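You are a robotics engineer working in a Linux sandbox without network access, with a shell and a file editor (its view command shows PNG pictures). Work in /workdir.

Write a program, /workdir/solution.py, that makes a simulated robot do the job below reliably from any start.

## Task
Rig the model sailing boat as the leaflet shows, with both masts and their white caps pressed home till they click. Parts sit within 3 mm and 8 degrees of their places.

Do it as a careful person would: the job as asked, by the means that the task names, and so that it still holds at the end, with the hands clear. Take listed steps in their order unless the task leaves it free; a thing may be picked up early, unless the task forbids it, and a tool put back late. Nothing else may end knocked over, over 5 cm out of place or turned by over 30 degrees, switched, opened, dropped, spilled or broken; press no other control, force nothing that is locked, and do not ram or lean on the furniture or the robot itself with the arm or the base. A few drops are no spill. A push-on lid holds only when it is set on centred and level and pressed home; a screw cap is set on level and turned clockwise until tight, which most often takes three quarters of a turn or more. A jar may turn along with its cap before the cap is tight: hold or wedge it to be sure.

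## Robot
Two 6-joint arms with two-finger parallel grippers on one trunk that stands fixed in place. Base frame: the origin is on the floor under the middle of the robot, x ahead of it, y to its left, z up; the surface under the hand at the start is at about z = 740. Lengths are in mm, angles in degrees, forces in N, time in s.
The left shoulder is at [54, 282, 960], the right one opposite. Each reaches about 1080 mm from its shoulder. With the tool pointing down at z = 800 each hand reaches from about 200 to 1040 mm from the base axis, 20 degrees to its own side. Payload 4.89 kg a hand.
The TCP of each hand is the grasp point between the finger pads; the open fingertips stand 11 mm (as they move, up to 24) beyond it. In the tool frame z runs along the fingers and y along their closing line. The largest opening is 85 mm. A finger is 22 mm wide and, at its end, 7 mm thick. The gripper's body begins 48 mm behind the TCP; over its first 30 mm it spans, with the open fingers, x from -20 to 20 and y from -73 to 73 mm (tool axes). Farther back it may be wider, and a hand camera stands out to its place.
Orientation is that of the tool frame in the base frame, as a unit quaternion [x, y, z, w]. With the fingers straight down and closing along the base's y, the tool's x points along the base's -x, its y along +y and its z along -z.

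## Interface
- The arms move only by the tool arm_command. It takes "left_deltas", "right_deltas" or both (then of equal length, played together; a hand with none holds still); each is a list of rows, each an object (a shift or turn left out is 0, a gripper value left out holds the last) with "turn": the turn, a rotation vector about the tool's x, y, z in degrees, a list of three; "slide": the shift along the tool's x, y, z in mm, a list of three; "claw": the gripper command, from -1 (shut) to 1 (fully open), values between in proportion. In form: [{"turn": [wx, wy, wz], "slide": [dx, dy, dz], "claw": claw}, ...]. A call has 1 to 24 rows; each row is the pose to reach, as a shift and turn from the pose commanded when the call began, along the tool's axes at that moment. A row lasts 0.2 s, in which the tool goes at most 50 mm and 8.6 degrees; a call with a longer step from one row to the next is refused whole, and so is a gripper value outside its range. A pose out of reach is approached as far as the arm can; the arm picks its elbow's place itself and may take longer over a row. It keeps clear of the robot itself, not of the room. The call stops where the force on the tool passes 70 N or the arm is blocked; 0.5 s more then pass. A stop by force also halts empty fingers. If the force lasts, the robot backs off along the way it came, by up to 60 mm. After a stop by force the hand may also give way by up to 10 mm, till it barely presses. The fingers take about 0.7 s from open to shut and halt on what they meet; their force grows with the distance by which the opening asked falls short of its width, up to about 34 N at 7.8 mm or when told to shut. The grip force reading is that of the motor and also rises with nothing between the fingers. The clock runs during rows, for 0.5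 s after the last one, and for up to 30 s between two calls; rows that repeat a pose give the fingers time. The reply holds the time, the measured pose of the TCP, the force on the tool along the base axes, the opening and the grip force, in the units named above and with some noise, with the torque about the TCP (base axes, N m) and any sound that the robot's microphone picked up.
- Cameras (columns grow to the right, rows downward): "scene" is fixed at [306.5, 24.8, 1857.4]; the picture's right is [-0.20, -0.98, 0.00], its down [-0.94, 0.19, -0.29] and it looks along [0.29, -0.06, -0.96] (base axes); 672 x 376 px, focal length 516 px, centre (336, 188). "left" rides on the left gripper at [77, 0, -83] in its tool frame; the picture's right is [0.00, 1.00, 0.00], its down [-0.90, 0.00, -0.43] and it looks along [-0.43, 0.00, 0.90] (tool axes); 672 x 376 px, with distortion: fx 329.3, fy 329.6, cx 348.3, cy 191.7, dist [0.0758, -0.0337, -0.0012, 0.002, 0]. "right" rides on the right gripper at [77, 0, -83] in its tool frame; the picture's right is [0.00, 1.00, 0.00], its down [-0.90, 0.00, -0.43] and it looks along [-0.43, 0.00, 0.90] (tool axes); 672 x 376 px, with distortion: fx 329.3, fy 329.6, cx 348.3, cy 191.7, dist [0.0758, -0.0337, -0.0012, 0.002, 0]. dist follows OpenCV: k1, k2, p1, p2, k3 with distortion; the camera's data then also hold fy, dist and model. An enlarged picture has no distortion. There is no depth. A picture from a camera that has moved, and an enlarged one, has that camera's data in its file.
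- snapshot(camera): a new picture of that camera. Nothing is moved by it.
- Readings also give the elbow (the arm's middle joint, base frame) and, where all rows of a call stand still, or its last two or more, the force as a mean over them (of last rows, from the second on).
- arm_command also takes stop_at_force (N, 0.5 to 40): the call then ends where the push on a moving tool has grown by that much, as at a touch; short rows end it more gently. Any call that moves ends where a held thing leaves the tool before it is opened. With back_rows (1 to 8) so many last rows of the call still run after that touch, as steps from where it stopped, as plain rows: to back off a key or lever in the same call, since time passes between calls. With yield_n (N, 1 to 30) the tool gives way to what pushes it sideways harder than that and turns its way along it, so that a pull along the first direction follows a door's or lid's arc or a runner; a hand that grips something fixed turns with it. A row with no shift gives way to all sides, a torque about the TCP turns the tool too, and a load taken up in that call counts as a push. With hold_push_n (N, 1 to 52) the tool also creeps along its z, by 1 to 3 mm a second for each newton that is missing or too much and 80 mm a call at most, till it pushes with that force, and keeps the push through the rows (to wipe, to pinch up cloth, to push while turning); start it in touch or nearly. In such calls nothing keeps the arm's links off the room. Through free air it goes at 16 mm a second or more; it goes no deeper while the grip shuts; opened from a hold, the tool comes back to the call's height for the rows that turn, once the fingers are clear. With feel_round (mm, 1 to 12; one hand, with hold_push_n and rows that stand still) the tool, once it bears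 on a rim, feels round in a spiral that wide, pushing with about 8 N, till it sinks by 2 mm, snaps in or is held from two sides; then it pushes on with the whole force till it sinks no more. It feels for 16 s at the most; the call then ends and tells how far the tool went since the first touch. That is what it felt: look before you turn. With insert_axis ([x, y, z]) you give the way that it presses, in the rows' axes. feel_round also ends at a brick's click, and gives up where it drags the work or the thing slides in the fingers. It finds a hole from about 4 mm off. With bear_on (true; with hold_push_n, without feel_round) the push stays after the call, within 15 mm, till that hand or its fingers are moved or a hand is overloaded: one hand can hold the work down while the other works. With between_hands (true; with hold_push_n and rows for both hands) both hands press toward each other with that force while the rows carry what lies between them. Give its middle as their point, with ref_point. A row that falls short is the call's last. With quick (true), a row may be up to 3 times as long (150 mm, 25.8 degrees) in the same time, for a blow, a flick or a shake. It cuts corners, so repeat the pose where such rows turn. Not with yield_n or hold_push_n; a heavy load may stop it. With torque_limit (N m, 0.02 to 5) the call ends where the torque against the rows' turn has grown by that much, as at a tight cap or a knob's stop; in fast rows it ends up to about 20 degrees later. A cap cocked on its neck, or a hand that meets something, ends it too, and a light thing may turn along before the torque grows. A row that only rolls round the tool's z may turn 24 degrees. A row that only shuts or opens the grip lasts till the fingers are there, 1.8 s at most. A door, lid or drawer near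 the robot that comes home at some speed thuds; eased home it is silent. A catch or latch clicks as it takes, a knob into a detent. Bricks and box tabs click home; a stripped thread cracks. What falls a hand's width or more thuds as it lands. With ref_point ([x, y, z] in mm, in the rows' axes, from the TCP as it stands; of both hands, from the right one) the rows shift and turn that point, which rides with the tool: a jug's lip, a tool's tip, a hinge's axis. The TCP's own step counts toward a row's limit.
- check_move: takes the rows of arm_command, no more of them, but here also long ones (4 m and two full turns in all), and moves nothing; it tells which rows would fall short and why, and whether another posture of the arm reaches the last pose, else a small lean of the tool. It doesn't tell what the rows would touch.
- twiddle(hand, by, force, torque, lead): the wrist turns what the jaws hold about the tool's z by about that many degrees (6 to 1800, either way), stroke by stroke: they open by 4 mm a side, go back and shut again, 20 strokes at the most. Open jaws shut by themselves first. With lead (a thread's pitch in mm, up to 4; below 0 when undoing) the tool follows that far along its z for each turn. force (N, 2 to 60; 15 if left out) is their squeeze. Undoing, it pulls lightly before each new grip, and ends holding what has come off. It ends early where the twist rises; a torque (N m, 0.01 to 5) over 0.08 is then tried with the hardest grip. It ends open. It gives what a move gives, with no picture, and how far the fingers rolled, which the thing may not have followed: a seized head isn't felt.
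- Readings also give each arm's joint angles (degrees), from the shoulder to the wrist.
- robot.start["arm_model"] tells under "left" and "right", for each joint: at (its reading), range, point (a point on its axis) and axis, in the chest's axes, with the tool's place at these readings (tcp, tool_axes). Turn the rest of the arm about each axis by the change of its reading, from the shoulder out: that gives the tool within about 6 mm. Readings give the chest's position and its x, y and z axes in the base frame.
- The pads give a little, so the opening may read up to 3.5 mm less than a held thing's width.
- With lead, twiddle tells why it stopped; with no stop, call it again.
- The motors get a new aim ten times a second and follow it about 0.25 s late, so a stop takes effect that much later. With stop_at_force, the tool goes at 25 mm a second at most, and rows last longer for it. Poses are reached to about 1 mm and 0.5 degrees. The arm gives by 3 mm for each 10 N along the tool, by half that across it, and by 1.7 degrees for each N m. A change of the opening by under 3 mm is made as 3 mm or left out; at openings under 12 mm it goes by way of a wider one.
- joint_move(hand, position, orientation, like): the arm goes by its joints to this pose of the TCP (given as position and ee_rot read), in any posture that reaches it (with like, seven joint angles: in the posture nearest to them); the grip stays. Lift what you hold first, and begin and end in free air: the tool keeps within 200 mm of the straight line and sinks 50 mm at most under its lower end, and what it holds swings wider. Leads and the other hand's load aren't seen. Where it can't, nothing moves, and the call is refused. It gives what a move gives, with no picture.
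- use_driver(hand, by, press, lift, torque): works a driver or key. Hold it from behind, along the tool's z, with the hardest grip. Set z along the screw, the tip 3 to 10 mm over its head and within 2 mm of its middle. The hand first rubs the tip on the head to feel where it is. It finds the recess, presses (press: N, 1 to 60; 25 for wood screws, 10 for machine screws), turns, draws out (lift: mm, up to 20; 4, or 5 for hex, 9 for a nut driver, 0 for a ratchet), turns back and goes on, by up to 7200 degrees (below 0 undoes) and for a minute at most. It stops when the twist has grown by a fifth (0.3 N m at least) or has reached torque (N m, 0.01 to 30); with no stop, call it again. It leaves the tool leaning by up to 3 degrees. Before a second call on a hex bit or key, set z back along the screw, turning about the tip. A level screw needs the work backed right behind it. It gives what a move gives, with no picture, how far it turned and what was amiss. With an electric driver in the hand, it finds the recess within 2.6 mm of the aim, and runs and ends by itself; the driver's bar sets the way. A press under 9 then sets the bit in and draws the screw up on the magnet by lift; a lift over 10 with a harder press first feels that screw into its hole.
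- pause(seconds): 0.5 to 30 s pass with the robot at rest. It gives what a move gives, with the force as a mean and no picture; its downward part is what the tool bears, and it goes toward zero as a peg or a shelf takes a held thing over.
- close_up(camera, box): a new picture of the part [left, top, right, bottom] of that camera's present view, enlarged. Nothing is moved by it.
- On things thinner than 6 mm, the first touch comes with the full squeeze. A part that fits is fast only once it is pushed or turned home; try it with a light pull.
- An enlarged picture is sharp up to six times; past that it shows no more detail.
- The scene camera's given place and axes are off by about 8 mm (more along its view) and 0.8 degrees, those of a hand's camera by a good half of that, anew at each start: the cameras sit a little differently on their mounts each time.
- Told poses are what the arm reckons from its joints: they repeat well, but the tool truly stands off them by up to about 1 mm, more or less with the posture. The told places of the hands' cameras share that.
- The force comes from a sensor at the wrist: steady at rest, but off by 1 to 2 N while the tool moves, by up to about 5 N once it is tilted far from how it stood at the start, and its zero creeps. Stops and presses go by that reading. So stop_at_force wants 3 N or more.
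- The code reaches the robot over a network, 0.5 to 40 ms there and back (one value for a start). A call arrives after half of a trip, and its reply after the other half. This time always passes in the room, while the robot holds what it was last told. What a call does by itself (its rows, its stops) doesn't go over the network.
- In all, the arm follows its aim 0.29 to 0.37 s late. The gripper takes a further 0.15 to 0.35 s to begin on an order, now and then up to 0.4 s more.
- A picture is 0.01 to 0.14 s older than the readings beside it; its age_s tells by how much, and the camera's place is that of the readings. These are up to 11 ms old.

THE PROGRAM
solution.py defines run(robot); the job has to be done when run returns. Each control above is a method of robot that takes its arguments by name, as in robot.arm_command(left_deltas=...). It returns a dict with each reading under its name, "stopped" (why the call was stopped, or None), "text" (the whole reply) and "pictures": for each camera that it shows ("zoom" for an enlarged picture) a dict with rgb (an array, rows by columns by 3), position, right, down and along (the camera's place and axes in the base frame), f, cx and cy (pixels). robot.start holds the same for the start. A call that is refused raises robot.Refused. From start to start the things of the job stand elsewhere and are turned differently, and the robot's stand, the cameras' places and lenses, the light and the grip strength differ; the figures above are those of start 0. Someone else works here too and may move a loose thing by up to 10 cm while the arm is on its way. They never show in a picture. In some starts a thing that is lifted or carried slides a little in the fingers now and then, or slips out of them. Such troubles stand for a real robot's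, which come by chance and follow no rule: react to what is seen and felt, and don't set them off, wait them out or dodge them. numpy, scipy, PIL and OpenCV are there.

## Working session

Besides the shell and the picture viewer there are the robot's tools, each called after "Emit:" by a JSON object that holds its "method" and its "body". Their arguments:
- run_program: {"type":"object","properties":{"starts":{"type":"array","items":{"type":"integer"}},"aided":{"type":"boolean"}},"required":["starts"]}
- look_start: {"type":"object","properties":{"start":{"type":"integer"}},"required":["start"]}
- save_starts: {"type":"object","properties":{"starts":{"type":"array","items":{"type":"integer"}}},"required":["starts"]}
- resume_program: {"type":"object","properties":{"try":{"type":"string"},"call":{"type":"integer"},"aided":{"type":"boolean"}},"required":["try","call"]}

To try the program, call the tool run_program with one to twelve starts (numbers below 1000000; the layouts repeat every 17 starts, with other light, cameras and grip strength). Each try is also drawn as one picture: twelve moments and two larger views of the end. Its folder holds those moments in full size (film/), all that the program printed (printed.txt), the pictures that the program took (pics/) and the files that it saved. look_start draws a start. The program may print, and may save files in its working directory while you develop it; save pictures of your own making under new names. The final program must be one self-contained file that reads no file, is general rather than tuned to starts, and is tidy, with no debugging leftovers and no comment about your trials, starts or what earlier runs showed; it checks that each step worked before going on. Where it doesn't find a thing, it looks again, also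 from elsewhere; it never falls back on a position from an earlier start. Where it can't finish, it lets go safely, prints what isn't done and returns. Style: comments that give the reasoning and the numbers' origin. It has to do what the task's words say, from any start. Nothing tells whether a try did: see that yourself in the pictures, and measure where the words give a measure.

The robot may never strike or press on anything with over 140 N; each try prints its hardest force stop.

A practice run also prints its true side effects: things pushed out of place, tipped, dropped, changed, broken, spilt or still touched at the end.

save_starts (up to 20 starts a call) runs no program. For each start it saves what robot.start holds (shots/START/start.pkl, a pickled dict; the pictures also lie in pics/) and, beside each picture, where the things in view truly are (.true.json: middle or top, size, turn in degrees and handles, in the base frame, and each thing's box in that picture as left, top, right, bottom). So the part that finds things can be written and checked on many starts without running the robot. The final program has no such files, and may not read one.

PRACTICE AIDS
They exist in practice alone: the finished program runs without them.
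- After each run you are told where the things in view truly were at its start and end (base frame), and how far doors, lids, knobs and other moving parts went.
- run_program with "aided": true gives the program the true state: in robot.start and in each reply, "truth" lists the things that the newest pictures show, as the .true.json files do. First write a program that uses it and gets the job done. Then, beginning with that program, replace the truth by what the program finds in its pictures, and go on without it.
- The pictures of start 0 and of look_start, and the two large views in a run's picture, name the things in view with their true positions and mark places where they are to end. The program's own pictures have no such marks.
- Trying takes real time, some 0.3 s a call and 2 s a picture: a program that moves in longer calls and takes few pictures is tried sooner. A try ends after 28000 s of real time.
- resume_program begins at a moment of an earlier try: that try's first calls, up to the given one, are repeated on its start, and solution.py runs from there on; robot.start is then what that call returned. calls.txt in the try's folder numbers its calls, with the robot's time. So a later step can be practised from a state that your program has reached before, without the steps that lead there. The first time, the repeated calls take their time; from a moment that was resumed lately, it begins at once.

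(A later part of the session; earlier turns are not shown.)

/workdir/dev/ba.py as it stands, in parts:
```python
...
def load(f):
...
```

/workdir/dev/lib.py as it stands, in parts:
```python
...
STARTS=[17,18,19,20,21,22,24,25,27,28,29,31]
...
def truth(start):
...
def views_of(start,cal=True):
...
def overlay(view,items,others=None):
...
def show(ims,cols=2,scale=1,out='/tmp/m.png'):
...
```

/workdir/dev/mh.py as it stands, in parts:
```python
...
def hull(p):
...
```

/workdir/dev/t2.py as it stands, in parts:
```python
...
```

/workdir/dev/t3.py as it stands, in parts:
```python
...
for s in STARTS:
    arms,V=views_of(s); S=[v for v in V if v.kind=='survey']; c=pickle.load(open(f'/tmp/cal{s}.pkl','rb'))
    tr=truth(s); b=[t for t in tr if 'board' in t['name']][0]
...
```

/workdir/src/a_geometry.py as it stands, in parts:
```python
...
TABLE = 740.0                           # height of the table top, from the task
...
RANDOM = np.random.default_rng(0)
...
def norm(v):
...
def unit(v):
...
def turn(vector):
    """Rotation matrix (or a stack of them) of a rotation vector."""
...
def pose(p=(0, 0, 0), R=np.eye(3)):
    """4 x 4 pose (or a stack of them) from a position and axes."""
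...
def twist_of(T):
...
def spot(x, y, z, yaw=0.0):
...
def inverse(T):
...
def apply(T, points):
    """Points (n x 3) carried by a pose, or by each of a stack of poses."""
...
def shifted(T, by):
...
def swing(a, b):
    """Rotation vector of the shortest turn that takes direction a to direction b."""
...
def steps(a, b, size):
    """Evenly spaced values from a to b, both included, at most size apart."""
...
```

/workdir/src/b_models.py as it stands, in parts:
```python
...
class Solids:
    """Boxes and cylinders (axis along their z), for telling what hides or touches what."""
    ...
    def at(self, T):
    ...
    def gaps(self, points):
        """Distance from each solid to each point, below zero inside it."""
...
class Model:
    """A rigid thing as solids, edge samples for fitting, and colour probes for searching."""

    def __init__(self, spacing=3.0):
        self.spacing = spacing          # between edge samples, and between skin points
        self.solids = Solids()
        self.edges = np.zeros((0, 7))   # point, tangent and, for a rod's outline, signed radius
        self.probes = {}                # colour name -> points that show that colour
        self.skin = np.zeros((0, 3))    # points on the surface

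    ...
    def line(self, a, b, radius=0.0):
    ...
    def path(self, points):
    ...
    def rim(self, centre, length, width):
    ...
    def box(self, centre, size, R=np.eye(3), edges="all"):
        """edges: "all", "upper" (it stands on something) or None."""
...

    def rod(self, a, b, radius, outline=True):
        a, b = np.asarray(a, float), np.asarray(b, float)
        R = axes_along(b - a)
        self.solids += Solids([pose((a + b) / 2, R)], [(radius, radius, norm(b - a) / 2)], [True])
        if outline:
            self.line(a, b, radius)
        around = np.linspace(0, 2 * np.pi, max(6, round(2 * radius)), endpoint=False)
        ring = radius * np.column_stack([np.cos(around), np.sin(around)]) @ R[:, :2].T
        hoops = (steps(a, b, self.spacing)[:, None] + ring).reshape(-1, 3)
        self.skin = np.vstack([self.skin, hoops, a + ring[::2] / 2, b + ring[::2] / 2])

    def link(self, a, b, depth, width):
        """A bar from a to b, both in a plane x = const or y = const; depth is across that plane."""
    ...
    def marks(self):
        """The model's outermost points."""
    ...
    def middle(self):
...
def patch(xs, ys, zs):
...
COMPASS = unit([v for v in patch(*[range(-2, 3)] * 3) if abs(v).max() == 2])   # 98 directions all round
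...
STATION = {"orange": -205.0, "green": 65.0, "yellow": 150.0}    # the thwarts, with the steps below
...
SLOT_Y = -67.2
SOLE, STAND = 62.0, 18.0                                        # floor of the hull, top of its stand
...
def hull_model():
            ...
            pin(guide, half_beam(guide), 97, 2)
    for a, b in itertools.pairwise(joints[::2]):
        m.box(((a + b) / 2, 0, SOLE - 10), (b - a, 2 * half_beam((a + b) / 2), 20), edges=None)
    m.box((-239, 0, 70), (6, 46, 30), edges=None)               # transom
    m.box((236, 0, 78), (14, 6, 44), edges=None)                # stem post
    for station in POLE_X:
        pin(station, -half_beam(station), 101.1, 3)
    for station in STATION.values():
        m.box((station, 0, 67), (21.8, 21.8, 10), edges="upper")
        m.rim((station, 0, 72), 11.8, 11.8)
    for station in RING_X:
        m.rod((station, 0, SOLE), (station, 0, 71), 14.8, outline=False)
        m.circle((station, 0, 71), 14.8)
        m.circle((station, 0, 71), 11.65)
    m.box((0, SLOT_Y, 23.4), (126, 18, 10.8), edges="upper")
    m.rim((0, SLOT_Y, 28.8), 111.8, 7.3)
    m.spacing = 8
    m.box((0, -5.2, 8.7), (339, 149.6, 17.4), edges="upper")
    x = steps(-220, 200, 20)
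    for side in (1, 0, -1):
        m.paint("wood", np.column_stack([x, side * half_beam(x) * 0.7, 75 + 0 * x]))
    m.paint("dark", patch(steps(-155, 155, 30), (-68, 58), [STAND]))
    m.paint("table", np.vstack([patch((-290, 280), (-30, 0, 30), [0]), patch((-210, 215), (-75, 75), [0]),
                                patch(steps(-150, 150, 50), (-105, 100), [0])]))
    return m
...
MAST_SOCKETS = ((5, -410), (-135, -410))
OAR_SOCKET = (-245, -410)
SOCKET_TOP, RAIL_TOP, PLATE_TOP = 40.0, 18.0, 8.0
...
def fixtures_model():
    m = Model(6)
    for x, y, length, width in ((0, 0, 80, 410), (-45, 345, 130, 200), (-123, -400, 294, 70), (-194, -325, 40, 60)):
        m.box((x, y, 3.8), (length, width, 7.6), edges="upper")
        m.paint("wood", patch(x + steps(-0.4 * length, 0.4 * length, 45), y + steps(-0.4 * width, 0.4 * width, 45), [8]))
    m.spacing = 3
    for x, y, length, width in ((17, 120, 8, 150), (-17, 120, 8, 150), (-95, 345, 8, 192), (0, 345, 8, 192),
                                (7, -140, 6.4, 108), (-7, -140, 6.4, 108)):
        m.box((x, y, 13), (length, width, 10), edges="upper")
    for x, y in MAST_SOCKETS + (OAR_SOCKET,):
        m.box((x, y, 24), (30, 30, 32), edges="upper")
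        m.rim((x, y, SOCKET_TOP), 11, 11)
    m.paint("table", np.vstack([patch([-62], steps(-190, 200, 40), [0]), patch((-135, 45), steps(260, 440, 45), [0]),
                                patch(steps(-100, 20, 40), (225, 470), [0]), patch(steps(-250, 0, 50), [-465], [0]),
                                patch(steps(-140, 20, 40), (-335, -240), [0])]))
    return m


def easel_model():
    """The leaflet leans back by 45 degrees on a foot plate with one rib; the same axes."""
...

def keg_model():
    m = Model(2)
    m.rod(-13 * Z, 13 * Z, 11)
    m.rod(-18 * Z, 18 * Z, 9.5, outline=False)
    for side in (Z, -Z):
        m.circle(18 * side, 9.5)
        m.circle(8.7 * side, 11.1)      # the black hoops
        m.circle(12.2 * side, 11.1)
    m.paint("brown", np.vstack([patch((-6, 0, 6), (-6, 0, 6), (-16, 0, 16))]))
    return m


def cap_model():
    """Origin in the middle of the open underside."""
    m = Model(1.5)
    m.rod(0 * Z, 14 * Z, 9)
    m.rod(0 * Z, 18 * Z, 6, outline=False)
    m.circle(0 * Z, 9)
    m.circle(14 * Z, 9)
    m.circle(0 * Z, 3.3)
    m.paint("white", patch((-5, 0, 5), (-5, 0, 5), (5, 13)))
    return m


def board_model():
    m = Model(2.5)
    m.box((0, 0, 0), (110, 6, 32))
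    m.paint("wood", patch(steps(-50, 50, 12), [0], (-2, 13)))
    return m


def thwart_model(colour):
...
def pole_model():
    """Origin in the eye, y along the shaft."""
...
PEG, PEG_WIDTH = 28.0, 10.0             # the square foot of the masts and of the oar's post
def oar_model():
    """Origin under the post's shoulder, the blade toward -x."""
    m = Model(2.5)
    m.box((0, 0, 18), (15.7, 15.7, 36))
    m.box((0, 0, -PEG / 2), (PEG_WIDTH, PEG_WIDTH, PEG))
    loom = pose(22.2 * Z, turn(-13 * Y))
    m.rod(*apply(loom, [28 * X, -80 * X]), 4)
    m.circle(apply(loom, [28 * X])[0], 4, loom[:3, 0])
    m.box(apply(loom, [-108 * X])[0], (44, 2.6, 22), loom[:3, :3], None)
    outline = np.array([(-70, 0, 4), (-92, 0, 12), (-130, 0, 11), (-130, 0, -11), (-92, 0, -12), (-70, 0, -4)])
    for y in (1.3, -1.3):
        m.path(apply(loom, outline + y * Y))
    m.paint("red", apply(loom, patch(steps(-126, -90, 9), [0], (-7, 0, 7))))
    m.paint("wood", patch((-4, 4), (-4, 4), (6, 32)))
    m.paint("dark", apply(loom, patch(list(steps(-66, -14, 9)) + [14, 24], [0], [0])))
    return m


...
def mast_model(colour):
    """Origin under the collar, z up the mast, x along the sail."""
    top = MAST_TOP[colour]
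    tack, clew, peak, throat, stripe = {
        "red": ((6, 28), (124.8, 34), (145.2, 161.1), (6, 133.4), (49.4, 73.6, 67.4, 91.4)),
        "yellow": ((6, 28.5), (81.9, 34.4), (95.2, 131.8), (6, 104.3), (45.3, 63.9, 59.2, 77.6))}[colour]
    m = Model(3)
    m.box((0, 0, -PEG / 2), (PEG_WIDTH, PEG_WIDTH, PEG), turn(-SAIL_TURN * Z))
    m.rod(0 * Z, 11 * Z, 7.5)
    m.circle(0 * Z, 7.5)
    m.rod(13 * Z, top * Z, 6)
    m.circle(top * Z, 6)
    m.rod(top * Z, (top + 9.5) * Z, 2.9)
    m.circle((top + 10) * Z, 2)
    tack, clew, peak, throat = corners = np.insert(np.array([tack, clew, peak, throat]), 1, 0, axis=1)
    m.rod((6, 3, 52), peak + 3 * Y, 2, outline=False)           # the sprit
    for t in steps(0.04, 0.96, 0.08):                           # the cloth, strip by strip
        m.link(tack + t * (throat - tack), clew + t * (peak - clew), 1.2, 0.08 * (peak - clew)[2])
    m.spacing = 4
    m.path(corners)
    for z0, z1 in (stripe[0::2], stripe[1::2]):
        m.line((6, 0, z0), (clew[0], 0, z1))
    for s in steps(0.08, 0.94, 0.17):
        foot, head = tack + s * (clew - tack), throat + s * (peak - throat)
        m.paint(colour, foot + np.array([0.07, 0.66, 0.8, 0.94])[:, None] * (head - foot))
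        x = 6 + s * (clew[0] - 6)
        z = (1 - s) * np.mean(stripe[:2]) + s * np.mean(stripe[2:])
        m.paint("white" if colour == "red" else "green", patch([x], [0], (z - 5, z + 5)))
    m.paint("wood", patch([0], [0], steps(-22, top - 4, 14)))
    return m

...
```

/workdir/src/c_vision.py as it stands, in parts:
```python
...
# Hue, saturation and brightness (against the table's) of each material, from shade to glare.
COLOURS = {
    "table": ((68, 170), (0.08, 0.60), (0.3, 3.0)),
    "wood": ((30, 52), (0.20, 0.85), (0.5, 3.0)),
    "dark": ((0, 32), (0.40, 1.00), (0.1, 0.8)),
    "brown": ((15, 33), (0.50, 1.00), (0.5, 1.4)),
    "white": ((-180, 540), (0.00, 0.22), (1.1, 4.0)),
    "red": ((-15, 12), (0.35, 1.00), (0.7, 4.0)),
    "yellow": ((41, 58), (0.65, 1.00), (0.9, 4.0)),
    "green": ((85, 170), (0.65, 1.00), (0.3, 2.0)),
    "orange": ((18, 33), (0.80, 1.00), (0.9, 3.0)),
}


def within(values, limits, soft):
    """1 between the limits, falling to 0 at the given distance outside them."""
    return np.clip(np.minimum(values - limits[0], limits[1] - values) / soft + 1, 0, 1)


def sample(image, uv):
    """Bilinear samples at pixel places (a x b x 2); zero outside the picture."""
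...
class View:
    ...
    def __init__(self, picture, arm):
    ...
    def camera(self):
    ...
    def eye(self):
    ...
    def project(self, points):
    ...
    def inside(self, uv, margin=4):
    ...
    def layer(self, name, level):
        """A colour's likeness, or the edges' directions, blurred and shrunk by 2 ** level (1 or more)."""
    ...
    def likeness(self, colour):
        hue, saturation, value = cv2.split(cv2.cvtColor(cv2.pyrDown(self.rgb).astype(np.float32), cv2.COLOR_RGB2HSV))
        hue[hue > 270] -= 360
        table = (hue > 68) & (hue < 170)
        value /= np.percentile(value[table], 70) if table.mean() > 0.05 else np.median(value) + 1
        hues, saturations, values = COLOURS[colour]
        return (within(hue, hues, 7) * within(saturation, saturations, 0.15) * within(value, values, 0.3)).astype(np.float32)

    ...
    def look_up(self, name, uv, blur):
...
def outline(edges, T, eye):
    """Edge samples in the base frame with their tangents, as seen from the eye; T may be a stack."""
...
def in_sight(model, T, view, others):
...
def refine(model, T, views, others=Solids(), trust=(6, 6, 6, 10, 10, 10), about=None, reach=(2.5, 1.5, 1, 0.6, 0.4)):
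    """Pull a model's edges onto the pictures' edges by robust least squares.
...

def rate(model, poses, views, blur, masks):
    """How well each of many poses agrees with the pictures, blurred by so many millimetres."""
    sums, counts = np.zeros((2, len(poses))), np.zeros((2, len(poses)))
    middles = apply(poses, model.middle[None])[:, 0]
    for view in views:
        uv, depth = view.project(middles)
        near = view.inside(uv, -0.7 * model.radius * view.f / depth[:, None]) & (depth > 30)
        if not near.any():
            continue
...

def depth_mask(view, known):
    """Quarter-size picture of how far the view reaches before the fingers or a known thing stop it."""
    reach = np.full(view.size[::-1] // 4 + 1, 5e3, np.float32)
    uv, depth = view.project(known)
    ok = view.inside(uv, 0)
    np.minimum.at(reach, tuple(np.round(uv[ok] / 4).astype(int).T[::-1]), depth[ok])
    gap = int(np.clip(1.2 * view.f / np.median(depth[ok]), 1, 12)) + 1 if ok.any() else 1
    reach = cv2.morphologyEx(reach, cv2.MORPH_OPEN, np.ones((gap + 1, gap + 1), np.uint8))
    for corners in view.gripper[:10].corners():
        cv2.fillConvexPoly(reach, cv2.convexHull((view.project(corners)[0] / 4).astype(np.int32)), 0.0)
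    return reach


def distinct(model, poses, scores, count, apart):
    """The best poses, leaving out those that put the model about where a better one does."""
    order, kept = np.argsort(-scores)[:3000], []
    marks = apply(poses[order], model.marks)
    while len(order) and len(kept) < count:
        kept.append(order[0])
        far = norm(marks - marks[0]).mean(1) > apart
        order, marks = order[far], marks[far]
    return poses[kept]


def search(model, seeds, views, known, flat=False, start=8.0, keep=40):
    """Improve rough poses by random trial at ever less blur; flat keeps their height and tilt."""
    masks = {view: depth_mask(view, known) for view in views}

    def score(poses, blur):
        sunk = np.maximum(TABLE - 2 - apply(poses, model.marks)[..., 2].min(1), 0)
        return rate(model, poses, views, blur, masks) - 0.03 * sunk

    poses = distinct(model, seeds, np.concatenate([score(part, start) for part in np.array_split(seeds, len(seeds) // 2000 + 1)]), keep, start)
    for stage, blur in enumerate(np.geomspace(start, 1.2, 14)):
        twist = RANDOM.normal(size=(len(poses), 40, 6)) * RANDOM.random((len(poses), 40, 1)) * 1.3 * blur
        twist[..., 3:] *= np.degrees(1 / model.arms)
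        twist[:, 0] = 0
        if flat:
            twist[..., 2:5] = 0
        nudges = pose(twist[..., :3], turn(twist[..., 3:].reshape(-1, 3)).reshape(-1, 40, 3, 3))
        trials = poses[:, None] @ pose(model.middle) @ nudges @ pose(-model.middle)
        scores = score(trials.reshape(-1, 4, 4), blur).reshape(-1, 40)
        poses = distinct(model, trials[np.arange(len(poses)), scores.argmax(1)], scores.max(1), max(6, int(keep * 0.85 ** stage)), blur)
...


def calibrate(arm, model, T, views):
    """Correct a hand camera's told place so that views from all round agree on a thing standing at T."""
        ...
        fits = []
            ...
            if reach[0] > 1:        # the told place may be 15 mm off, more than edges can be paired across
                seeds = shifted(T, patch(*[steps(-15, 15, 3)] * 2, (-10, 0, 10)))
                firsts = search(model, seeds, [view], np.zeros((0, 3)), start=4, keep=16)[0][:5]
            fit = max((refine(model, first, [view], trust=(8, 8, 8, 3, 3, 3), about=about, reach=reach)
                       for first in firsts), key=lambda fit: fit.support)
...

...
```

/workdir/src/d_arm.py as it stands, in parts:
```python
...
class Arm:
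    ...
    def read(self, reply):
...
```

View /tmp/m.png

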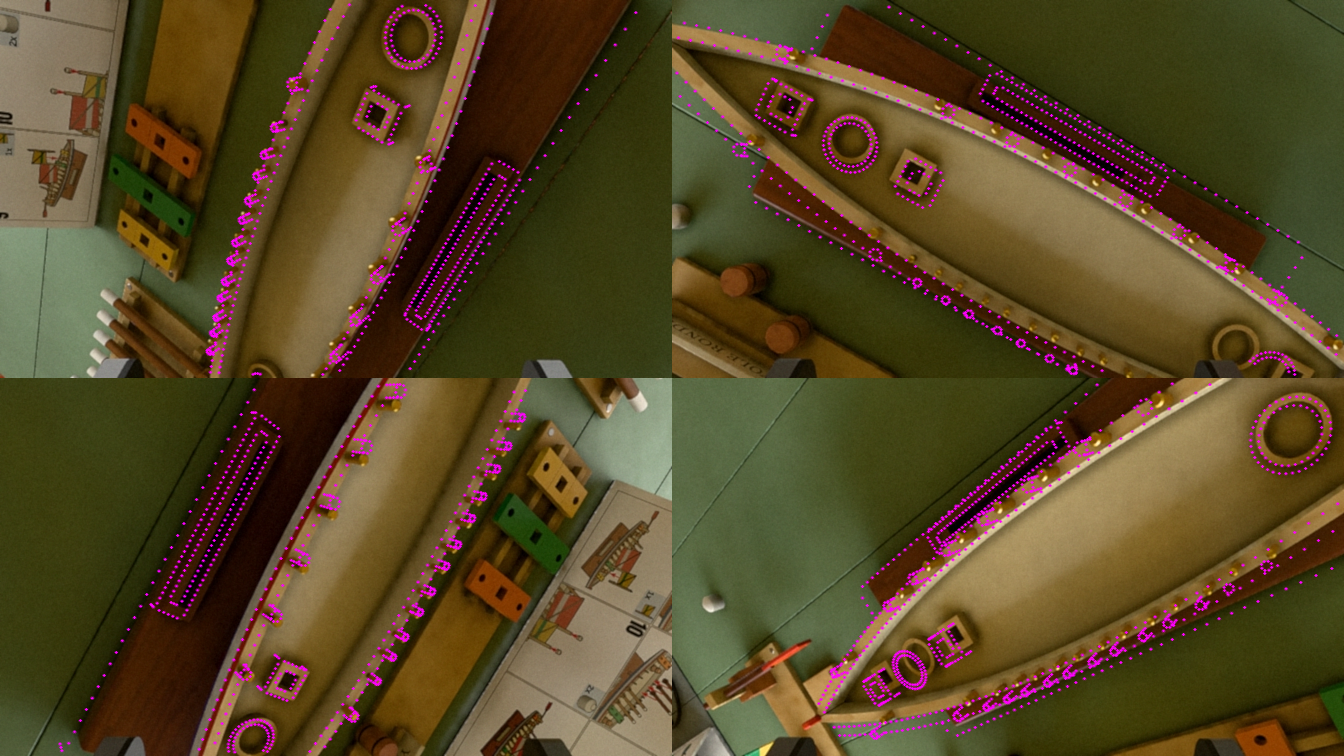

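```bash
cd /workdir/dev && cat > t4.py <<'E'
from lib import *
H=hull_model(); s=19
arms,V=views_of(s); c=pickle.load(open(f'/tmp/cal{s}.pkl','rb')); a=arms['left']; a.camera_error=np.eye(4); ims=[]
h=[t for t in truth(s) if 'hull' in t['name']][0]; T=spot(*h['centre'][:2],TABLE,h['yaw'])@spot(-1.3,5,0)
for v in V:
    if v.kind=='calib' and v.arm is a:
        seeds=shifted(T,patch(*[steps(-15,15,2)]*2,steps(-24,24,4)))
        m={v:depth_mask(v,np.zeros((0,3)))}
        sc=np.concatenate([rate(H,p,[v],2,m) for p in np.array_split(seeds,4)]); P=distinct(H,seeds,sc,6,3)
        f=[refine(H,p,[v],trust=(8,8,8,1,1,1),reach=(3,2,1,.6)) for p in P]; b=max(f,key=lambda x:x.support)
        print(v.f,sc.max(),np.array([x.support for x in f]),twist_of(inverse(T)@b.pose),(b.pose[:3,3]-T[:3,3])@v.camera[:3,:3])
E
python t4.py
```

```text
562.7 1.277108954102184 [0.73 0.6  0.55 0.6  0.4  0.43] [ -4.17   3.07 -11.08  -0.32  -0.13  -0.39] [ 1.65 -2.54 11.85]
562.7 1.3525990983722522 [0.79 0.76 0.54 0.49 0.7  0.6 ] [  0.2   -1.24 -12.19  -0.17   0.24  -0.55] [ 0.38 -2.33 12.02]
562.7 1.1457691759691206 [0.8  0.79 0.8  0.35 0.4  0.37] [ -0.1    8.66 -10.25   0.51   0.14  -0.42] [ 1.28 -1.01 13.32]
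562.7 1.3918150827087494 [0.62 0.63 0.59 0.57 0.48 0.54] [ 5.23 -0.07 -9.16  0.3   0.46 -0.34] [ 0.9  -1.41 10.41]
562.7 1.1858443314223646 [0.77 0.79 0.54 0.65 0.55 0.5 ] [  3.85  -2.44 -11.75   0.18  -0.24  -0.44] [ 2.27 -1.44 12.32]
```

```bash
cd /workdir && python - <<'E'
s=open('/workdir/src/c_vision.py').read()
old=s[s.index("COLOURS = {"):s.index("def within")]
s=s.replace(old,'''COLOURS = {
    "table": ((55, 170), (0.08, 0.90), (0.3, 3.0)),
    "wood": ((34, 46), (0.25, 1.00), (0.45, 3.0)),
    "dark": ((8, 30), (0.45, 1.00), (0.1, 0.9)),
    "brown": ((21, 32), (0.55, 1.00), (0.45, 1.4)),
    "white": ((-180, 540), (0.00, 0.22), (1.1, 4.0)),
    "red": ((-15, 14), (0.35, 1.00), (0.7, 4.0)),
    "yellow": ((38, 52), (0.75, 1.00), (1.0, 4.0)),
    "green": ((84, 170), (0.70, 1.00), (0.3, 2.0)),
    "orange": ((22, 31), (0.88, 1.00), (0.8, 3.0)),
}


''').replace("within(hue, hues, 7)","within(hue, hues, 5)").replace("table = (hue > 68) & (hue < 170)","table = (hue > 62) & (hue < 170)")
old=s[s.index("def depth_mask"):s.index("def distinct")]
s=s.replace(old,'''def clutter(view, points):
    """Quarter-size picture of how far off the given surface points, or the fingers, end the view."""
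    reach = np.full(view.size[::-1] // 4 + 1, 5e3, np.float32)
    uv, depth = view.project(points)
    ok = view.inside(uv, 0)
    if ok.any():
        np.minimum.at(reach, tuple(np.round(uv[ok] / 4).astype(int).T[::-1]), depth[ok])
        gap = int(np.clip(2 * view.f / np.median(depth[ok]), 2, 16)) | 1
        reach = cv2.morphologyEx(reach, cv2.MORPH_OPEN, np.ones((gap, gap), np.uint8))     # closes the gaps
    for corners in view.gripper[:10].corners():
        cv2.fillConvexPoly(reach, cv2.convexHull((view.project(corners)[0] / 4).astype(np.int32)), 0.0)
    return reach


def masks_for(views, fixed=NOWHERE, loose=NOWHERE):
    """For each view: how far it reaches, and what a colour counts for where a known thing explains it."""
    masks = {}
    for view in views:
        taken = clutter(view, loose)
        worth = np.where(cv2.erode(taken, np.ones((2, 2), np.uint8)) < 5e3, 0.4, 1).astype(np.float32)
        masks[view] = np.dstack([np.minimum(taken, clutter(view, fixed)), worth])
    return masks


''')
old=s[s.index("def rate("):s.index("def clutter")]
s=s.replace(old,'''def rate(model, poses, masks, blur):
    """How well each of many poses agrees with the masked views, blurred by so many millimetres."""
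    sums, counts = np.zeros((2, len(poses))), np.zeros((2, len(poses)))
    middles = apply(poses, model.middle[None])[:, 0]
    edges, facing = model.sketch
    for view, mask in masks.items():
        uv, depth = view.project(middles)
        near = view.inside(uv, -0.7 * model.radius * view.f / depth[:, None]) & (depth > 30)
        if not near.any():
            continue
        T, pixels = poses[near], blur * view.f / np.median(depth[near])
        for colour, probes in model.probes.items():
            uv, depth = view.project(apply(T, probes))
            reach, worth = np.moveaxis(sample(mask, uv / 4), -1, 0)
            ok = reach > depth - 14
            sums[0, near] += (ok * worth * view.look_up(colour, uv, pixels)).sum(1)
            counts[0, near] += ok.sum(1)
        way = np.einsum("ni,nij->nj", view.eye - middles[near], T[:, :3, :3])
        points, tangents = outline(edges, T, view.eye)
        uv, depth = view.project(points)
        dx, dy = np.moveaxis(unit(view.project(points + 0.5 * tangents)[0] - uv), -1, 0)
        ok = (sample(mask, uv / 4)[..., 0] > depth - 14) & facing[np.argmax(way @ COMPASS.T, 1)]
        field = view.look_up("edges", uv, pixels)
        sums[1, near] += (ok * np.clip(field[..., 0] * (dy * dy - dx * dx) - field[..., 1] * 2 * dx * dy, -0.2, 0.8)).sum(1)
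        counts[1, near] += ok.sum(1)
    # A pose of which little is in sight earns little, and one that sinks into the table is marked down.
    means = sums / (counts + [[0.3 * sum(map(len, model.probes.values()))], [0.2 * len(edges)]])
    return means[0] + 2 * means[1] - 0.03 * np.maximum(TABLE - 15 * (len(masks) == 1) - 2 - apply(poses, model.marks)[..., 2].min(1), 0)


''')
old=s[s.index("def search("):s.index("def calibrate")]
s=s.replace(old,'''def search(model, seeds, masks, start=6.0, keep=40, free=(1, 1, 1, 1, 1, 1)):
    """Improve rough poses by random trial at ever less blur; free scales the shifts and turns tried."""
    scores = np.concatenate([rate(model, part, masks, start) for part in np.array_split(seeds, len(seeds) // 2000 + 1)])
    poses = distinct(model, seeds, scores, keep, start)
    for stage, blur in enumerate(np.geomspace(start, 1.2, 14)):
        twists = RANDOM.normal(size=(len(poses), 40, 6)) * RANDOM.random((len(poses), 40, 1)) * free * 1.3 * blur
        twists[..., 3:] *= np.degrees(1 / model.arms)
        twists[:, 0] = 0
        nudges = pose(twists[..., :3], turn(twists[..., 3:].reshape(-1, 3)).reshape(-1, 40, 3, 3))
        trials = poses[:, None] @ pose(model.middle) @ nudges @ pose(-model.middle)
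        scores = rate(model, trials.reshape(-1, 4, 4), masks, blur).reshape(-1, 40)
        best = trials[np.arange(len(poses)), scores.argmax(1)]
        poses = distinct(model, best, scores.max(1), max(8, int(keep * 0.88 ** stage)), blur)
    return poses


def guesses(model, masks, count):
    """Random poses, resting or leaning, that put the model's main colour on a pixel of that colour."""
    colour, probes = next(iter(model.probes.items()))
    eyes, rays, weights = [], [], []
    for view, mask in masks.items():
        likeness = view.layer(colour, 2)
        rows, columns = np.nonzero(likeness > 0.3)
        rays.append(view.rays(4.0 * np.column_stack([columns, rows])))
        eyes.append(np.tile(view.eye, (len(rows), 1)))
        weights.append((likeness[rows, columns] * mask[rows, columns, 1]) ** 2 / view.f ** 2 * (view.eye[2] - TABLE) ** 2)
    eyes, rays, weights = np.vstack(eyes), np.vstack(rays), np.concatenate(weights)
    if not len(weights):
        return np.zeros((0, 4, 4))
    chosen = RANDOM.choice(len(weights), count, p=weights / weights.sum())
    ups = RANDOM.choice(model.ups, count) + RANDOM.normal(size=(count, 3)) * RANDOM.choice([0.02, 0.4], (count, 1))
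    R = turn(RANDOM.uniform(0, 360, (count, 1)) * Z) @ turn(swing(unit(ups), Z))
    probe = np.einsum("nij,nj->ni", R, RANDOM.choice(probes, count))
    # Most things lie on the table or on a plate; a dropped one may be up on the hull.
    floor = TABLE + RANDOM.choice([0, 0, 0, 8, 18, 100], count) * RANDOM.uniform(0.4, 1, count)
    height = floor - (R[:, 2] @ model.marks.T).min(1) + probe[:, 2]
    along = (height - eyes[chosen, 2]) / rays[chosen, 2]
    return pose(eyes[chosen] + along[:, None] * rays[chosen] - probe, R)


''')
s=s.replace('''                seeds = shifted(T, patch(*[steps(-15, 15, 3)] * 2, (-10, 0, 10)))
                firsts = search(model, seeds, [view], np.zeros((0, 3)), start=4, keep=16)[0][:5]
''','''                seeds = shifted(T, patch(*[steps(-15, 15, 2.5)] * 3))
                firsts = search(model, seeds, masks_for([view]), start=2.5, keep=12, free=(1, 1, 2, 0, 0, 1))
''').replace("trust=(8, 8, 8, 3, 3, 3)","trust=(8, 8, 8, 1.5, 1.5, 1.5)")
s=s.replace('''def within(''','''NOWHERE = np.zeros((0, 3))


def within(''').replace('''}


NOWHERE''','''}
NOWHERE''')
open('/workdir/src/c_vision.py','w').write(s)
s=open('/workdir/src/b_models.py').read()
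s=s.replace('''    def __init__(self, spacing=3.0):
        self.spacing = spacing          # between edge samples, and between skin points
''','''    def __init__(self, spacing, ups=(Z,)):
        self.spacing = spacing          # between edge samples, and between skin points
        self.ups = np.array(ups)        # the directions that point up when it is at rest
''').replace("# colour name -> points that show that colour","# colour name -> points that show it, the main colour first")
s=s.replace("def keg_model():\n    m = Model(2)","def keg_model():\n    m = Model(2, (Z, X))")
s=s.replace("m = Model(1.5)","m = Model(1.5, (Z, X))")
s=s.replace("def board_model():\n    m = Model(2.5)","def board_model():\n    m = Model(2.5, (Z, Y, -Y))")
s=s.replace('''the blade toward -x."""
    m = Model(2.5)''','''the blade toward -x."""
    m = Model(2.5, (Z, Y, -Y))''')
s=s.replace("    m = Model(3)\n    m.box((0, 0, -PEG","    m = Model(3, (Y, -Y))\n    m.box((0, 0, -PEG")
open('/workdir/src/b_models.py','w').write(s)
E
cat > dev/t5.py <<'E'
from lib import *
H,F,EA=hull_model(),fixtures_model(),easel_model()
M=dict(red=mast_model('red'),yel=mast_model('yellow'),pole=pole_model(),keg=keg_model(),cap=cap_model(),oar=oar_model(),board=board_model(),**{c:thwart_model(c) for c in STATION})
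NOM=dict(red=[spot(*MAST_SOCKETS[0],40,120)],yel=[spot(*MAST_SOCKETS[1],40,120)],pole=[spot(-118,265+32*i,23.5,-90) for i in range(6)],oar=[spot(*OAR_SOCKET,40,-90)],board=[spot(0,-140,24,90)],orange=[spot(0,64,21.4,90)],green=[spot(0,120,21.4,90)],yellow=[spot(0,176,21.4,90)])
TN=dict(red='mainsail',yel='foresail',pole='pole',keg='keg',cap='cap',oar='oar',board='board',orange='thwart',green='thwart',yellow='thwart')
for s in ([int(a) for a in sys.argv[2:]] or STARTS)[int(sys.argv[1])::2]:
    arms,V=views_of(s); S=[v for v in V if v.kind=='survey']; c=pickle.load(open(f'/tmp/cal{s}.pkl','rb')); K=c['kit']; tr=truth(s)
    fixed=apply(K,F.skin); loose=[apply(c['hull'],H.skin),apply(K,EA.skin)]; sol=H.solids.at(c['hull'])+F.solids.at(K)+EA.solids.at(K); line=f'{s}:'; t=time.time(); found=[]
    for n in ['red','yel','oar','board','green','orange','yellow']+['pole']*6+['keg']*2+['cap']*2:
        m=M[n]; masks=masks_for(S,fixed,np.vstack(loose))
        def free(T): return sol.gaps(apply(T,m.skin[::5])).min()>-3.5
        f=[]; how='n'
        for T in NOM.get(n,[]):
            if free(K@T):
                x=refine(m,K@T,S,sol)
                if x.support>.6 and free(x.pose): f=[x]; break
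        if not f:
            g=guesses(m,masks,12000); q=apply(inverse(K),apply(g,m.middle[None])[:,0]); g=g[(q[:,0]>-560)&(q[:,0]<300)&(abs(q[:,1])<620)]
            P=search(m,g,masks); how='g'
            f=[refine(m,p,S,sol) for p in P]; f=[x for x in f if free(x.pose)]
            f.sort(key=lambda x:-x.support)
        if not f: line+=f' {n}:none'; continue
        b=f[0]; mid=apply(b.pose,m.middle[None])[0]; d=min([norm(mid-t_['centre']) for t_ in tr if TN[n] in t_['name']]+[999])
        far=[x.support for x in f if norm(x.pose[:3,3]-b.pose[:3,3])>25]
        if how=='g' or d>6: line+=f' {n}:{b.support:.2f}/{max(far+[0]):.2f}'+(f' D{d:.0f}' if d>6 and n!='cap' else '')
        loose.append(apply(b.pose,m.skin)); sol=sol+m.solids.at(b.pose); found.append((n,b.pose))
    c['found']=found; pickle.dump(c,open(f'/tmp/cal{s}.pkl','wb')); print(line,'%.0fs'%(time.time()-t),flush=True)
E
cd dev && export OMP_NUM_THREADS=1 && (python t2.py 0 > /tmp/a & python t2.py 1 > /tmp/b; wait; grep -h "^19" /tmp/a /tmp/b); python t3.py >/dev/null;  (python t5.py 0 > /tmp/a & python t5.py 1 > /tmp/b; wait; cat /tmp/a /tmp/b)
```

```text
19 l [  1.34   1.71 -12.59  -0.04  -0.38   0.04] [-0.36 -1.74  0.26  0.06  0.04 -0.63] sup [0.73 0.79 0.8  0.76 0.8 ] d [0.55 0.26 0.39 0.33 0.2 ]
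19 r [-1.77  3.1   0.1   0.11 -0.08 -0.21] [-1.39 -2.82 -0.01  0.    0.03 -0.45] sup [0.78 0.79 0.83 0.8  0.79] d [0.07 0.26 0.43 0.36 0.35]
17: red:0.89/0.00 yel:0.33/0.00 D316 oar:0.46/0.25 D789 board:0.79/0.77 D516 orange:0.74/0.00 yellow:0.77/0.00 keg:0.76/0.44 keg:0.63/0.00 cap:0.86/0.70 cap:0.73/0.54 16s
19: red:0.82/0.00 yel:0.39/0.36 D338 oar:none board:0.73/0.72 D524 yellow:0.81/0.00 keg:0.73/0.63 keg:0.65/0.00 cap:0.90/0.82 cap:0.72/0.45 13s
21: red:0.83/0.00 yel:0.75/0.38 oar:0.43/0.38 D37 orange:0.77/0.00 keg:0.81/0.67 keg:0.67/0.00 cap:0.83/0.78 cap:0.77/0.58 11s
24: red:0.86/0.00 yel:0.57/0.00 oar:none keg:0.70/0.70 keg:0.72/0.41 cap:0.80/0.52 cap:0.85/0.50 10s
27: red:0.78/0.00 yel:0.34/0.00 D265 oar:0.59/0.44 D14 orange:0.84/0.00 yellow:0.84/0.81 D52 keg:0.88/0.80 keg:0.81/0.43 D8 cap:0.85/0.77 cap:0.77/0.52 10s
29: red:0.84/0.55 yel:0.44/0.39 D388 oar:0.43/0.31 D21 board:0.63/0.57 D318 orange:0.70/0.00 yellow:0.80/0.76 D520 keg:0.73/0.70 keg:0.71/0.00 cap:0.87/0.72 cap:0.74/0.73 13s
18: red:none yel:0.43/0.41 D330 oar:0.39/0.31 D158 keg:0.79/0.74 keg:0.78/0.45 cap:0.77/0.77 cap:0.76/0.57 11s
20: red:0.66/0.40 D957 yel:0.32/0.28 D340 oar:0.43/0.38 D195 orange:0.80/0.00 yellow:0.79/0.67 keg:0.78/0.00 keg:0.64/0.51 cap:0.69/0.53 cap:0.46/0.46 13s
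22: red:0.21/0.13 D60 yel:0.45/0.35 D324 oar:0.27/0.00 D214 green:0.79/0.00 orange:0.67/0.00 yellow:0.82/0.45 keg:0.79/0.68 keg:0.67/0.37 D8 cap:0.67/0.51 cap:0.50/0.49 13s
25: red:0.87/0.47 yel:0.35/0.31 D479 oar:0.28/0.00 D746 keg:0.76/0.39 keg:0.75/0.00 cap:0.76/0.53 cap:0.58/0.46 11s
28: red:0.38/0.36 D82 yel:0.76/0.00 oar:0.40/0.32 D28 yellow:0.86/0.30 keg:0.67/0.00 keg:0.78/0.53 cap:0.60/0.57 cap:0.53/0.51 12s
31: red:0.87/0.00 yel:0.82/0.00 oar:0.33/0.26 D18 green:0.61/0.00 keg:0.78/0.73 keg:0.74/0.00 cap:0.79/0.54 cap:0.84/0.80 11s
```

```bash
cd /workdir && python - <<'E'
s=open('/workdir/src/b_models.py').read()
s=s.replace('''    def rod(self, a, b, radius, outline=True):''','''    def socket(self, top, depth, outer, inner):
        """A block with an oblong hole; top is the middle of its mouth."""
        top, outer, inner = np.array(top, float), np.array(outer), np.array(inner)
        for side in (1, -1):
            x, y = side * (outer + inner) / 4
            self.box(top + (x, 0, -depth / 2), ((outer - inner)[0] / 2, outer[1], depth), edges=None)
            self.box(top + (0, y, -depth / 2), (inner[0], (outer - inner)[1] / 2, depth), edges=None)
            for x in (outer[0] / 2, -outer[0] / 2):
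                self.line(top + (x, side * outer[1] / 2, 0), top + (x, side * outer[1] / 2, -depth))
        self.rim(top, *outer)
        self.rim(top, *inner)

    def rod(self, a, b, radius, outline=True):''')
s=s.replace('''        m.box((station, 0, 67), (21.8, 21.8, 10), edges="upper")
        m.rim((station, 0, 72), 11.8, 11.8)
''','''        m.socket((station, 0, 72), 10, (21.8, 21.8), (11.8, 11.8))
''').replace('''        m.rod((station, 0, SOLE), (station, 0, 71), 14.8, outline=False)
''','').replace('''    m.box((0, SLOT_Y, 23.4), (126, 18, 10.8), edges="upper")
    m.rim((0, SLOT_Y, 28.8), 111.8, 7.3)
''','''    m.socket((0, SLOT_Y, 28.8), 10.8, (126, 18), (111.8, 7.3))
''').replace('''        m.box((x, y, 24), (30, 30, 32), edges="upper")
        m.rim((x, y, SOCKET_TOP), 11, 11)
''','''        m.socket((x, y, SOCKET_TOP), 32, (30, 30), (11, 11))
''')
open('/workdir/src/b_models.py','w').write(s)
E
cd dev; export OMP_NUM_THREADS=1; (python t5.py 0 > /tmp/a & python t5.py 1 > /tmp/b; wait; cat /tmp/a /tmp/b)
```

```text
17: red:0.89/0.00 yel:0.33/0.00 D316 board:0.78/0.78 D452 orange:0.74/0.00 yellow:0.67/0.54 keg:0.78/0.39 keg:0.87/0.00 cap:0.86/0.72 cap:0.73/0.65 15s
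19: red:0.83/0.00 yel:0.51/0.34 D350 yellow:0.80/0.61 keg:0.73/0.00 keg:0.65/0.00 cap:0.90/0.82 cap:0.81/0.47 11s
21: red:0.83/0.00 yel:0.75/0.41 orange:0.78/0.00 keg:0.83/0.63 keg:0.66/0.00 cap:0.84/0.65 cap:0.77/0.53 11s
24: red:0.87/0.00 yel:0.73/0.32 oar:0.75/0.47 keg:0.70/0.70 keg:0.73/0.42 cap:0.87/0.59 cap:0.89/0.88 10s
27: red:0.76/0.00 yel:0.48/0.34 D522 orange:0.84/0.00 yellow:0.86/0.82 D55 keg:0.88/0.77 keg:0.77/0.00 cap:0.76/0.74 cap:0.85/0.51 10s
29: red:0.84/0.00 yel:0.88/0.58 orange:0.70/0.00 yellow:0.65/0.50 D50 keg:0.73/0.71 keg:0.70/0.00 cap:0.87/0.73 cap:0.73/0.72 10s
18: red:none yel:0.43/0.41 D330 oar:0.39/0.31 D158 keg:0.80/0.73 keg:0.78/0.48 cap:0.77/0.77 cap:0.76/0.57 12s
20: red:0.44/0.38 D884 yel:0.32/0.28 D340 oar:0.46/0.36 D236 orange:0.80/0.00 yellow:0.79/0.57 keg:0.78/0.62 keg:0.64/0.51 cap:0.81/0.50 cap:0.81/0.46 13s
22: red:0.21/0.00 D692 yel:none green:0.79/0.00 orange:0.67/0.00 yellow:0.82/0.70 keg:0.80/0.00 keg:0.67/0.46 D6 cap:0.83/0.47 cap:0.80/0.46 13s
25: red:0.87/0.00 yel:0.43/0.41 D420 keg:0.77/0.51 keg:0.52/0.47 D501 cap:0.78/0.53 cap:0.56/0.50 10s
28: red:0.07/0.00 D68 yel:0.76/0.00 oar:0.74/0.39 yellow:0.86/0.00 keg:0.78/0.67 keg:0.67/0.50 cap:0.68/0.59 cap:0.58/0.53 13s
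31: red:0.88/0.00 yel:0.81/0.00 green:0.61/0.00 keg:0.76/0.74 keg:0.74/0.00 cap:0.84/0.79 cap:0.85/0.83 10s
```

```bash
cd /workdir/dev && cat > t6.py <<'E'
from lib import *
F=fixtures_model(); ims=[]
def crop(v,m,T,items=None,w=336,h=250):
    im=overlay(v,items or [(m,T)]); u=v.project(apply(T,m.middle[None]))[0][0]; x=int(np.clip(u[0]-w/2,0,672-w)); y=int(np.clip(u[1]-h/2,0,376-h)); return im[y:y+h,x:x+w]
for s,col,k in ((17,'yellow',1),(22,'red',0),(20,'red',0),(28,'red',0)):
    arms,V=views_of(s); S=[v for v in V if v.kind=='survey']; c=pickle.load(open(f'/tmp/cal{s}.pkl','rb')); K=c['kit']; m=mast_model(col)
    T=K@spot(*MAST_SOCKETS[k],40,120); f=refine(m,T,S,F.solids.at(K)); print(s,f.support,f.seen,twist_of(inverse(T)@f.pose))
    S.sort(key=lambda v:-in_sight(m,T,v,Solids()).sum())
    ims+=[crop(v,m,T) for v in S[:2]]
show(ims,4)
E
python t6.py
```

```text
17 0.42756184363405736 161 [ 0.45 -0.72  0.7  -0.27  0.71  0.33]
22 0.27781404198047244 137 [ 0.35 -1.45 -2.46 -0.34  0.22  0.28]
20 0.29284802802642085 197 [ 0.5  -0.52 -0.11  0.54 -0.38  0.56]
28 0.17391556581301895 121 [ 0.62 -0.97  1.2  -0.82  0.11  0.66]
```

View /tmp/m.png

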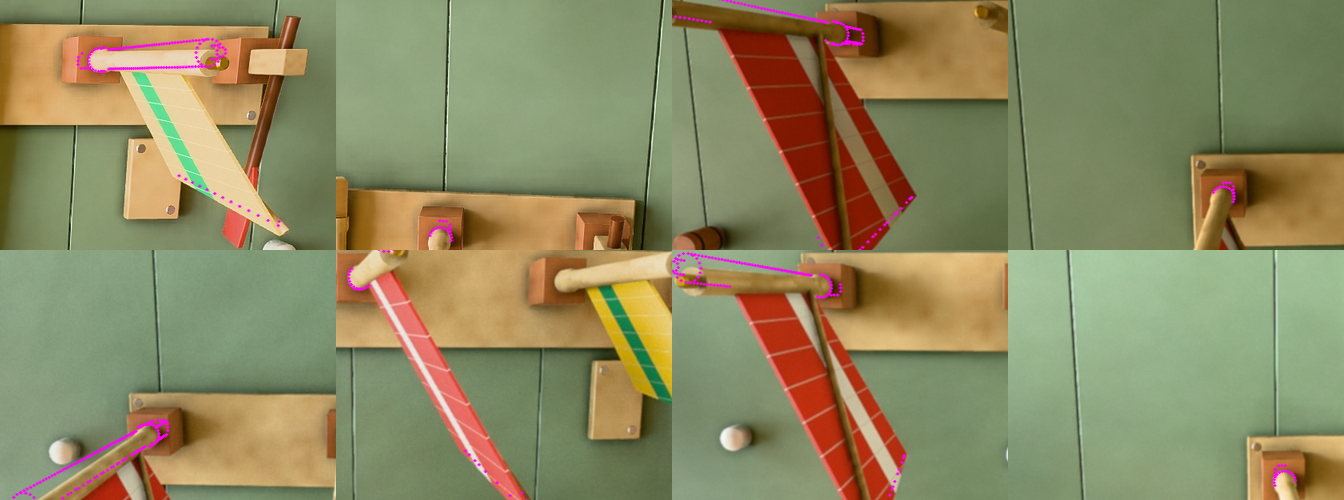

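```bash
cd /workdir && python - <<'E'
s=open('/workdir/src/b_models.py').read()
old=s[s.index("    for t in steps(0.04, 0.96, 0.08):"):s.index("    for s in steps(0.08, 0.94, 0.17):")]
s=s.replace(old,'''    for t in steps(0.05, 0.95, 0.075):                          # the cloth, strip by strip
        m.link(tack + t * (throat - tack), clew + t * (peak - clew), 1.0, 0.085 * (throat - tack)[2])
    m.spacing = 5
    for y in (0.5, -0.5):
        m.path(corners + y * Y)
        for z0, z1 in (stripe[0::2], stripe[1::2]):
            m.line((6, y, z0), (clew[0] + (peak - clew)[0] * (z1 - clew[2]) / (peak - clew)[2], y, z1))
''')
open('/workdir/src/b_models.py','w').write(s)
s=open('/workdir/dev/t5.py').read()
s=s.replace('''        for T in NOM.get(n,[]):
            if free(K@T):
                x=refine(m,K@T,S,sol)
                if x.support>.6 and free(x.pose): f=[x]; break
''','''        for T in NOM.get(n,[]):
            if free(K@T):
                x=max((refine(m,p,S,sol) for p in search(m,(K@T)[None],masks,4)),key=lambda x:x.support)
                if x.support>.55 and free(x.pose): f=[x]; break
''').replace("g=guesses(m,masks,12000)","g=guesses(m,masks,20000)")
open('/workdir/dev/t5.py','w').write(s)
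E
cd dev; export OMP_NUM_THREADS=1; (python t5.py 0 > /tmp/a & python t5.py 1 > /tmp/b; wait; cat /tmp/a /tmp/b)
cat > t7.py <<'E'
from lib import *
M=dict(red=mast_model('red'),yel=mast_model('yellow'),cap=cap_model(),yellow=thwart_model('yellow')); stats=collections.defaultdict(list)
for s in STARTS:
    arms,V=views_of(s); c=pickle.load(open(f'/tmp/cal{s}.pkl','rb'))
    for n,T in c['found']:
        if n not in M or refine(M[n],T,V,reach=(.5,)).support<.6: continue
        for v in V:
            hue,sat,val=cv2.split(cv2.cvtColor(v.rgb.astype(np.float32),cv2.COLOR_RGB2HSV)); hue[hue>270]-=360
            tb=(hue>62)&(hue<170); val/=np.percentile(val[tb],70) if tb.mean()>.05 else np.median(val)
            for col,p in M[n].probes.items():
                uv=v.project(apply(T,p))[0]; uv=uv[v.inside(uv)].astype(int)
                stats[n,col]+=[(hue[y,x],sat[y,x],val[y,x]) for x,y in uv]
for k,x in stats.items(): print(k,len(x),*[np.percentile(np.array(x)[:,i],[5,20,50,80,95]).round(2 if i else 0) for i in range(3)])
E
python t7.py
```

```text
17: red:0.88/0.00 yel:0.36/0.31 D278 oar:0.76/0.42 board:0.79/0.00 D547 orange:0.74/0.00 keg:0.86/0.78 keg:0.78/0.00 cap:0.85/0.72 cap:0.73/0.58 19s
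19: red:0.84/0.00 yellow:0.36/0.00 D93 keg:0.72/0.00 keg:0.65/0.00 cap:0.90/0.00 cap:0.82/0.51 10s
21: red:0.84/0.00 yel:0.78/0.43 keg:0.81/0.66 keg:0.66/0.00 cap:0.83/0.78 cap:0.78/0.53 11s
24: red:0.86/0.56 yel:0.72/0.41 keg:0.72/0.70 keg:0.71/0.00 cap:0.90/0.89 cap:0.90/0.82 10s
27: red:0.71/0.00 board:0.81/0.00 D6 orange:0.84/0.00 keg:0.86/0.77 keg:0.77/0.00 cap:0.84/0.77 cap:0.77/0.53 9s
29: red:0.85/0.00 yel:0.87/0.35 orange:0.62/0.00 D10 keg:0.74/0.71 keg:0.70/0.00 cap:0.87/0.00 cap:0.76/0.72 11s
18: red:none yel:0.38/0.32 D369 keg:0.79/0.78 keg:0.78/0.52 cap:0.77/0.50 cap:0.67/0.60 13s
20: board:0.68/0.00 D8 yellow:0.78/0.60 keg:0.78/0.00 keg:0.69/0.51 cap:0.81/0.70 cap:0.71/0.50 7s
22: orange:0.81/0.00 keg:0.80/0.66 keg:0.66/0.50 D6 cap:0.83/0.52 cap:0.49/0.45 7s
25: red:0.88/0.00 yel:0.37/0.32 D441 keg:0.76/0.47 keg:0.54/0.00 D7 cap:0.78/0.52 cap:0.77/0.55 12s
28: yel:0.74/0.00 board:0.76/0.72 D514 keg:0.78/0.67 keg:0.66/0.00 cap:0.60/0.53 cap:0.57/0.55 10s
31: red:0.85/0.00 yel:0.78/0.45 orange:0.64/0.00 D9 keg:0.77/0.73 keg:0.74/0.00 cap:0.82/0.78 cap:0.87/0.84 11s
('red', 'red') 586 [ 2.  3.  5.  8. 12.] [0.46 0.56 0.67 0.84 0.93] [0.85 1.15 1.3  1.5  1.76]
('red', 'white') 302 [ 0. 34. 41. 60. 77.] [0.   0.05 0.09 0.13 0.38] [0.91 1.19 1.35 1.65 1.8 ]
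('red', 'wood') 327 [34. 36. 38. 40. 44.] [0.29 0.4  0.52 0.67 0.86] [0.73 0.92 1.1  1.33 1.61]
('yellow', 'yellow') 646 [36. 40. 42. 44. 45.] [0.56 0.87 0.97 0.99 1.  ] [0.77 1.02 1.41 2.01 2.35]
('cap', 'white') 981 [ 31.  37.  44.  60. 108.] [0.   0.06 0.13 0.25 0.37] [0.9  1.28 1.52 1.69 2.12]
('yel', 'yellow') 600 [39. 42. 44. 46. 48.] [0.5  0.78 0.88 0.97 0.99] [0.67 1.1  1.5  1.72 1.81]
('yel', 'green') 300 [ 37.  47. 140. 149. 152.] [0.49 0.74 0.82 0.89 0.95] [0.45 0.68 0.85 1.02 1.36]
('yel', 'wood') 286 [35. 36. 39. 41. 43.] [0.34 0.4  0.51 0.76 0.93] [0.56 0.94 1.37 1.74 2.04]
```

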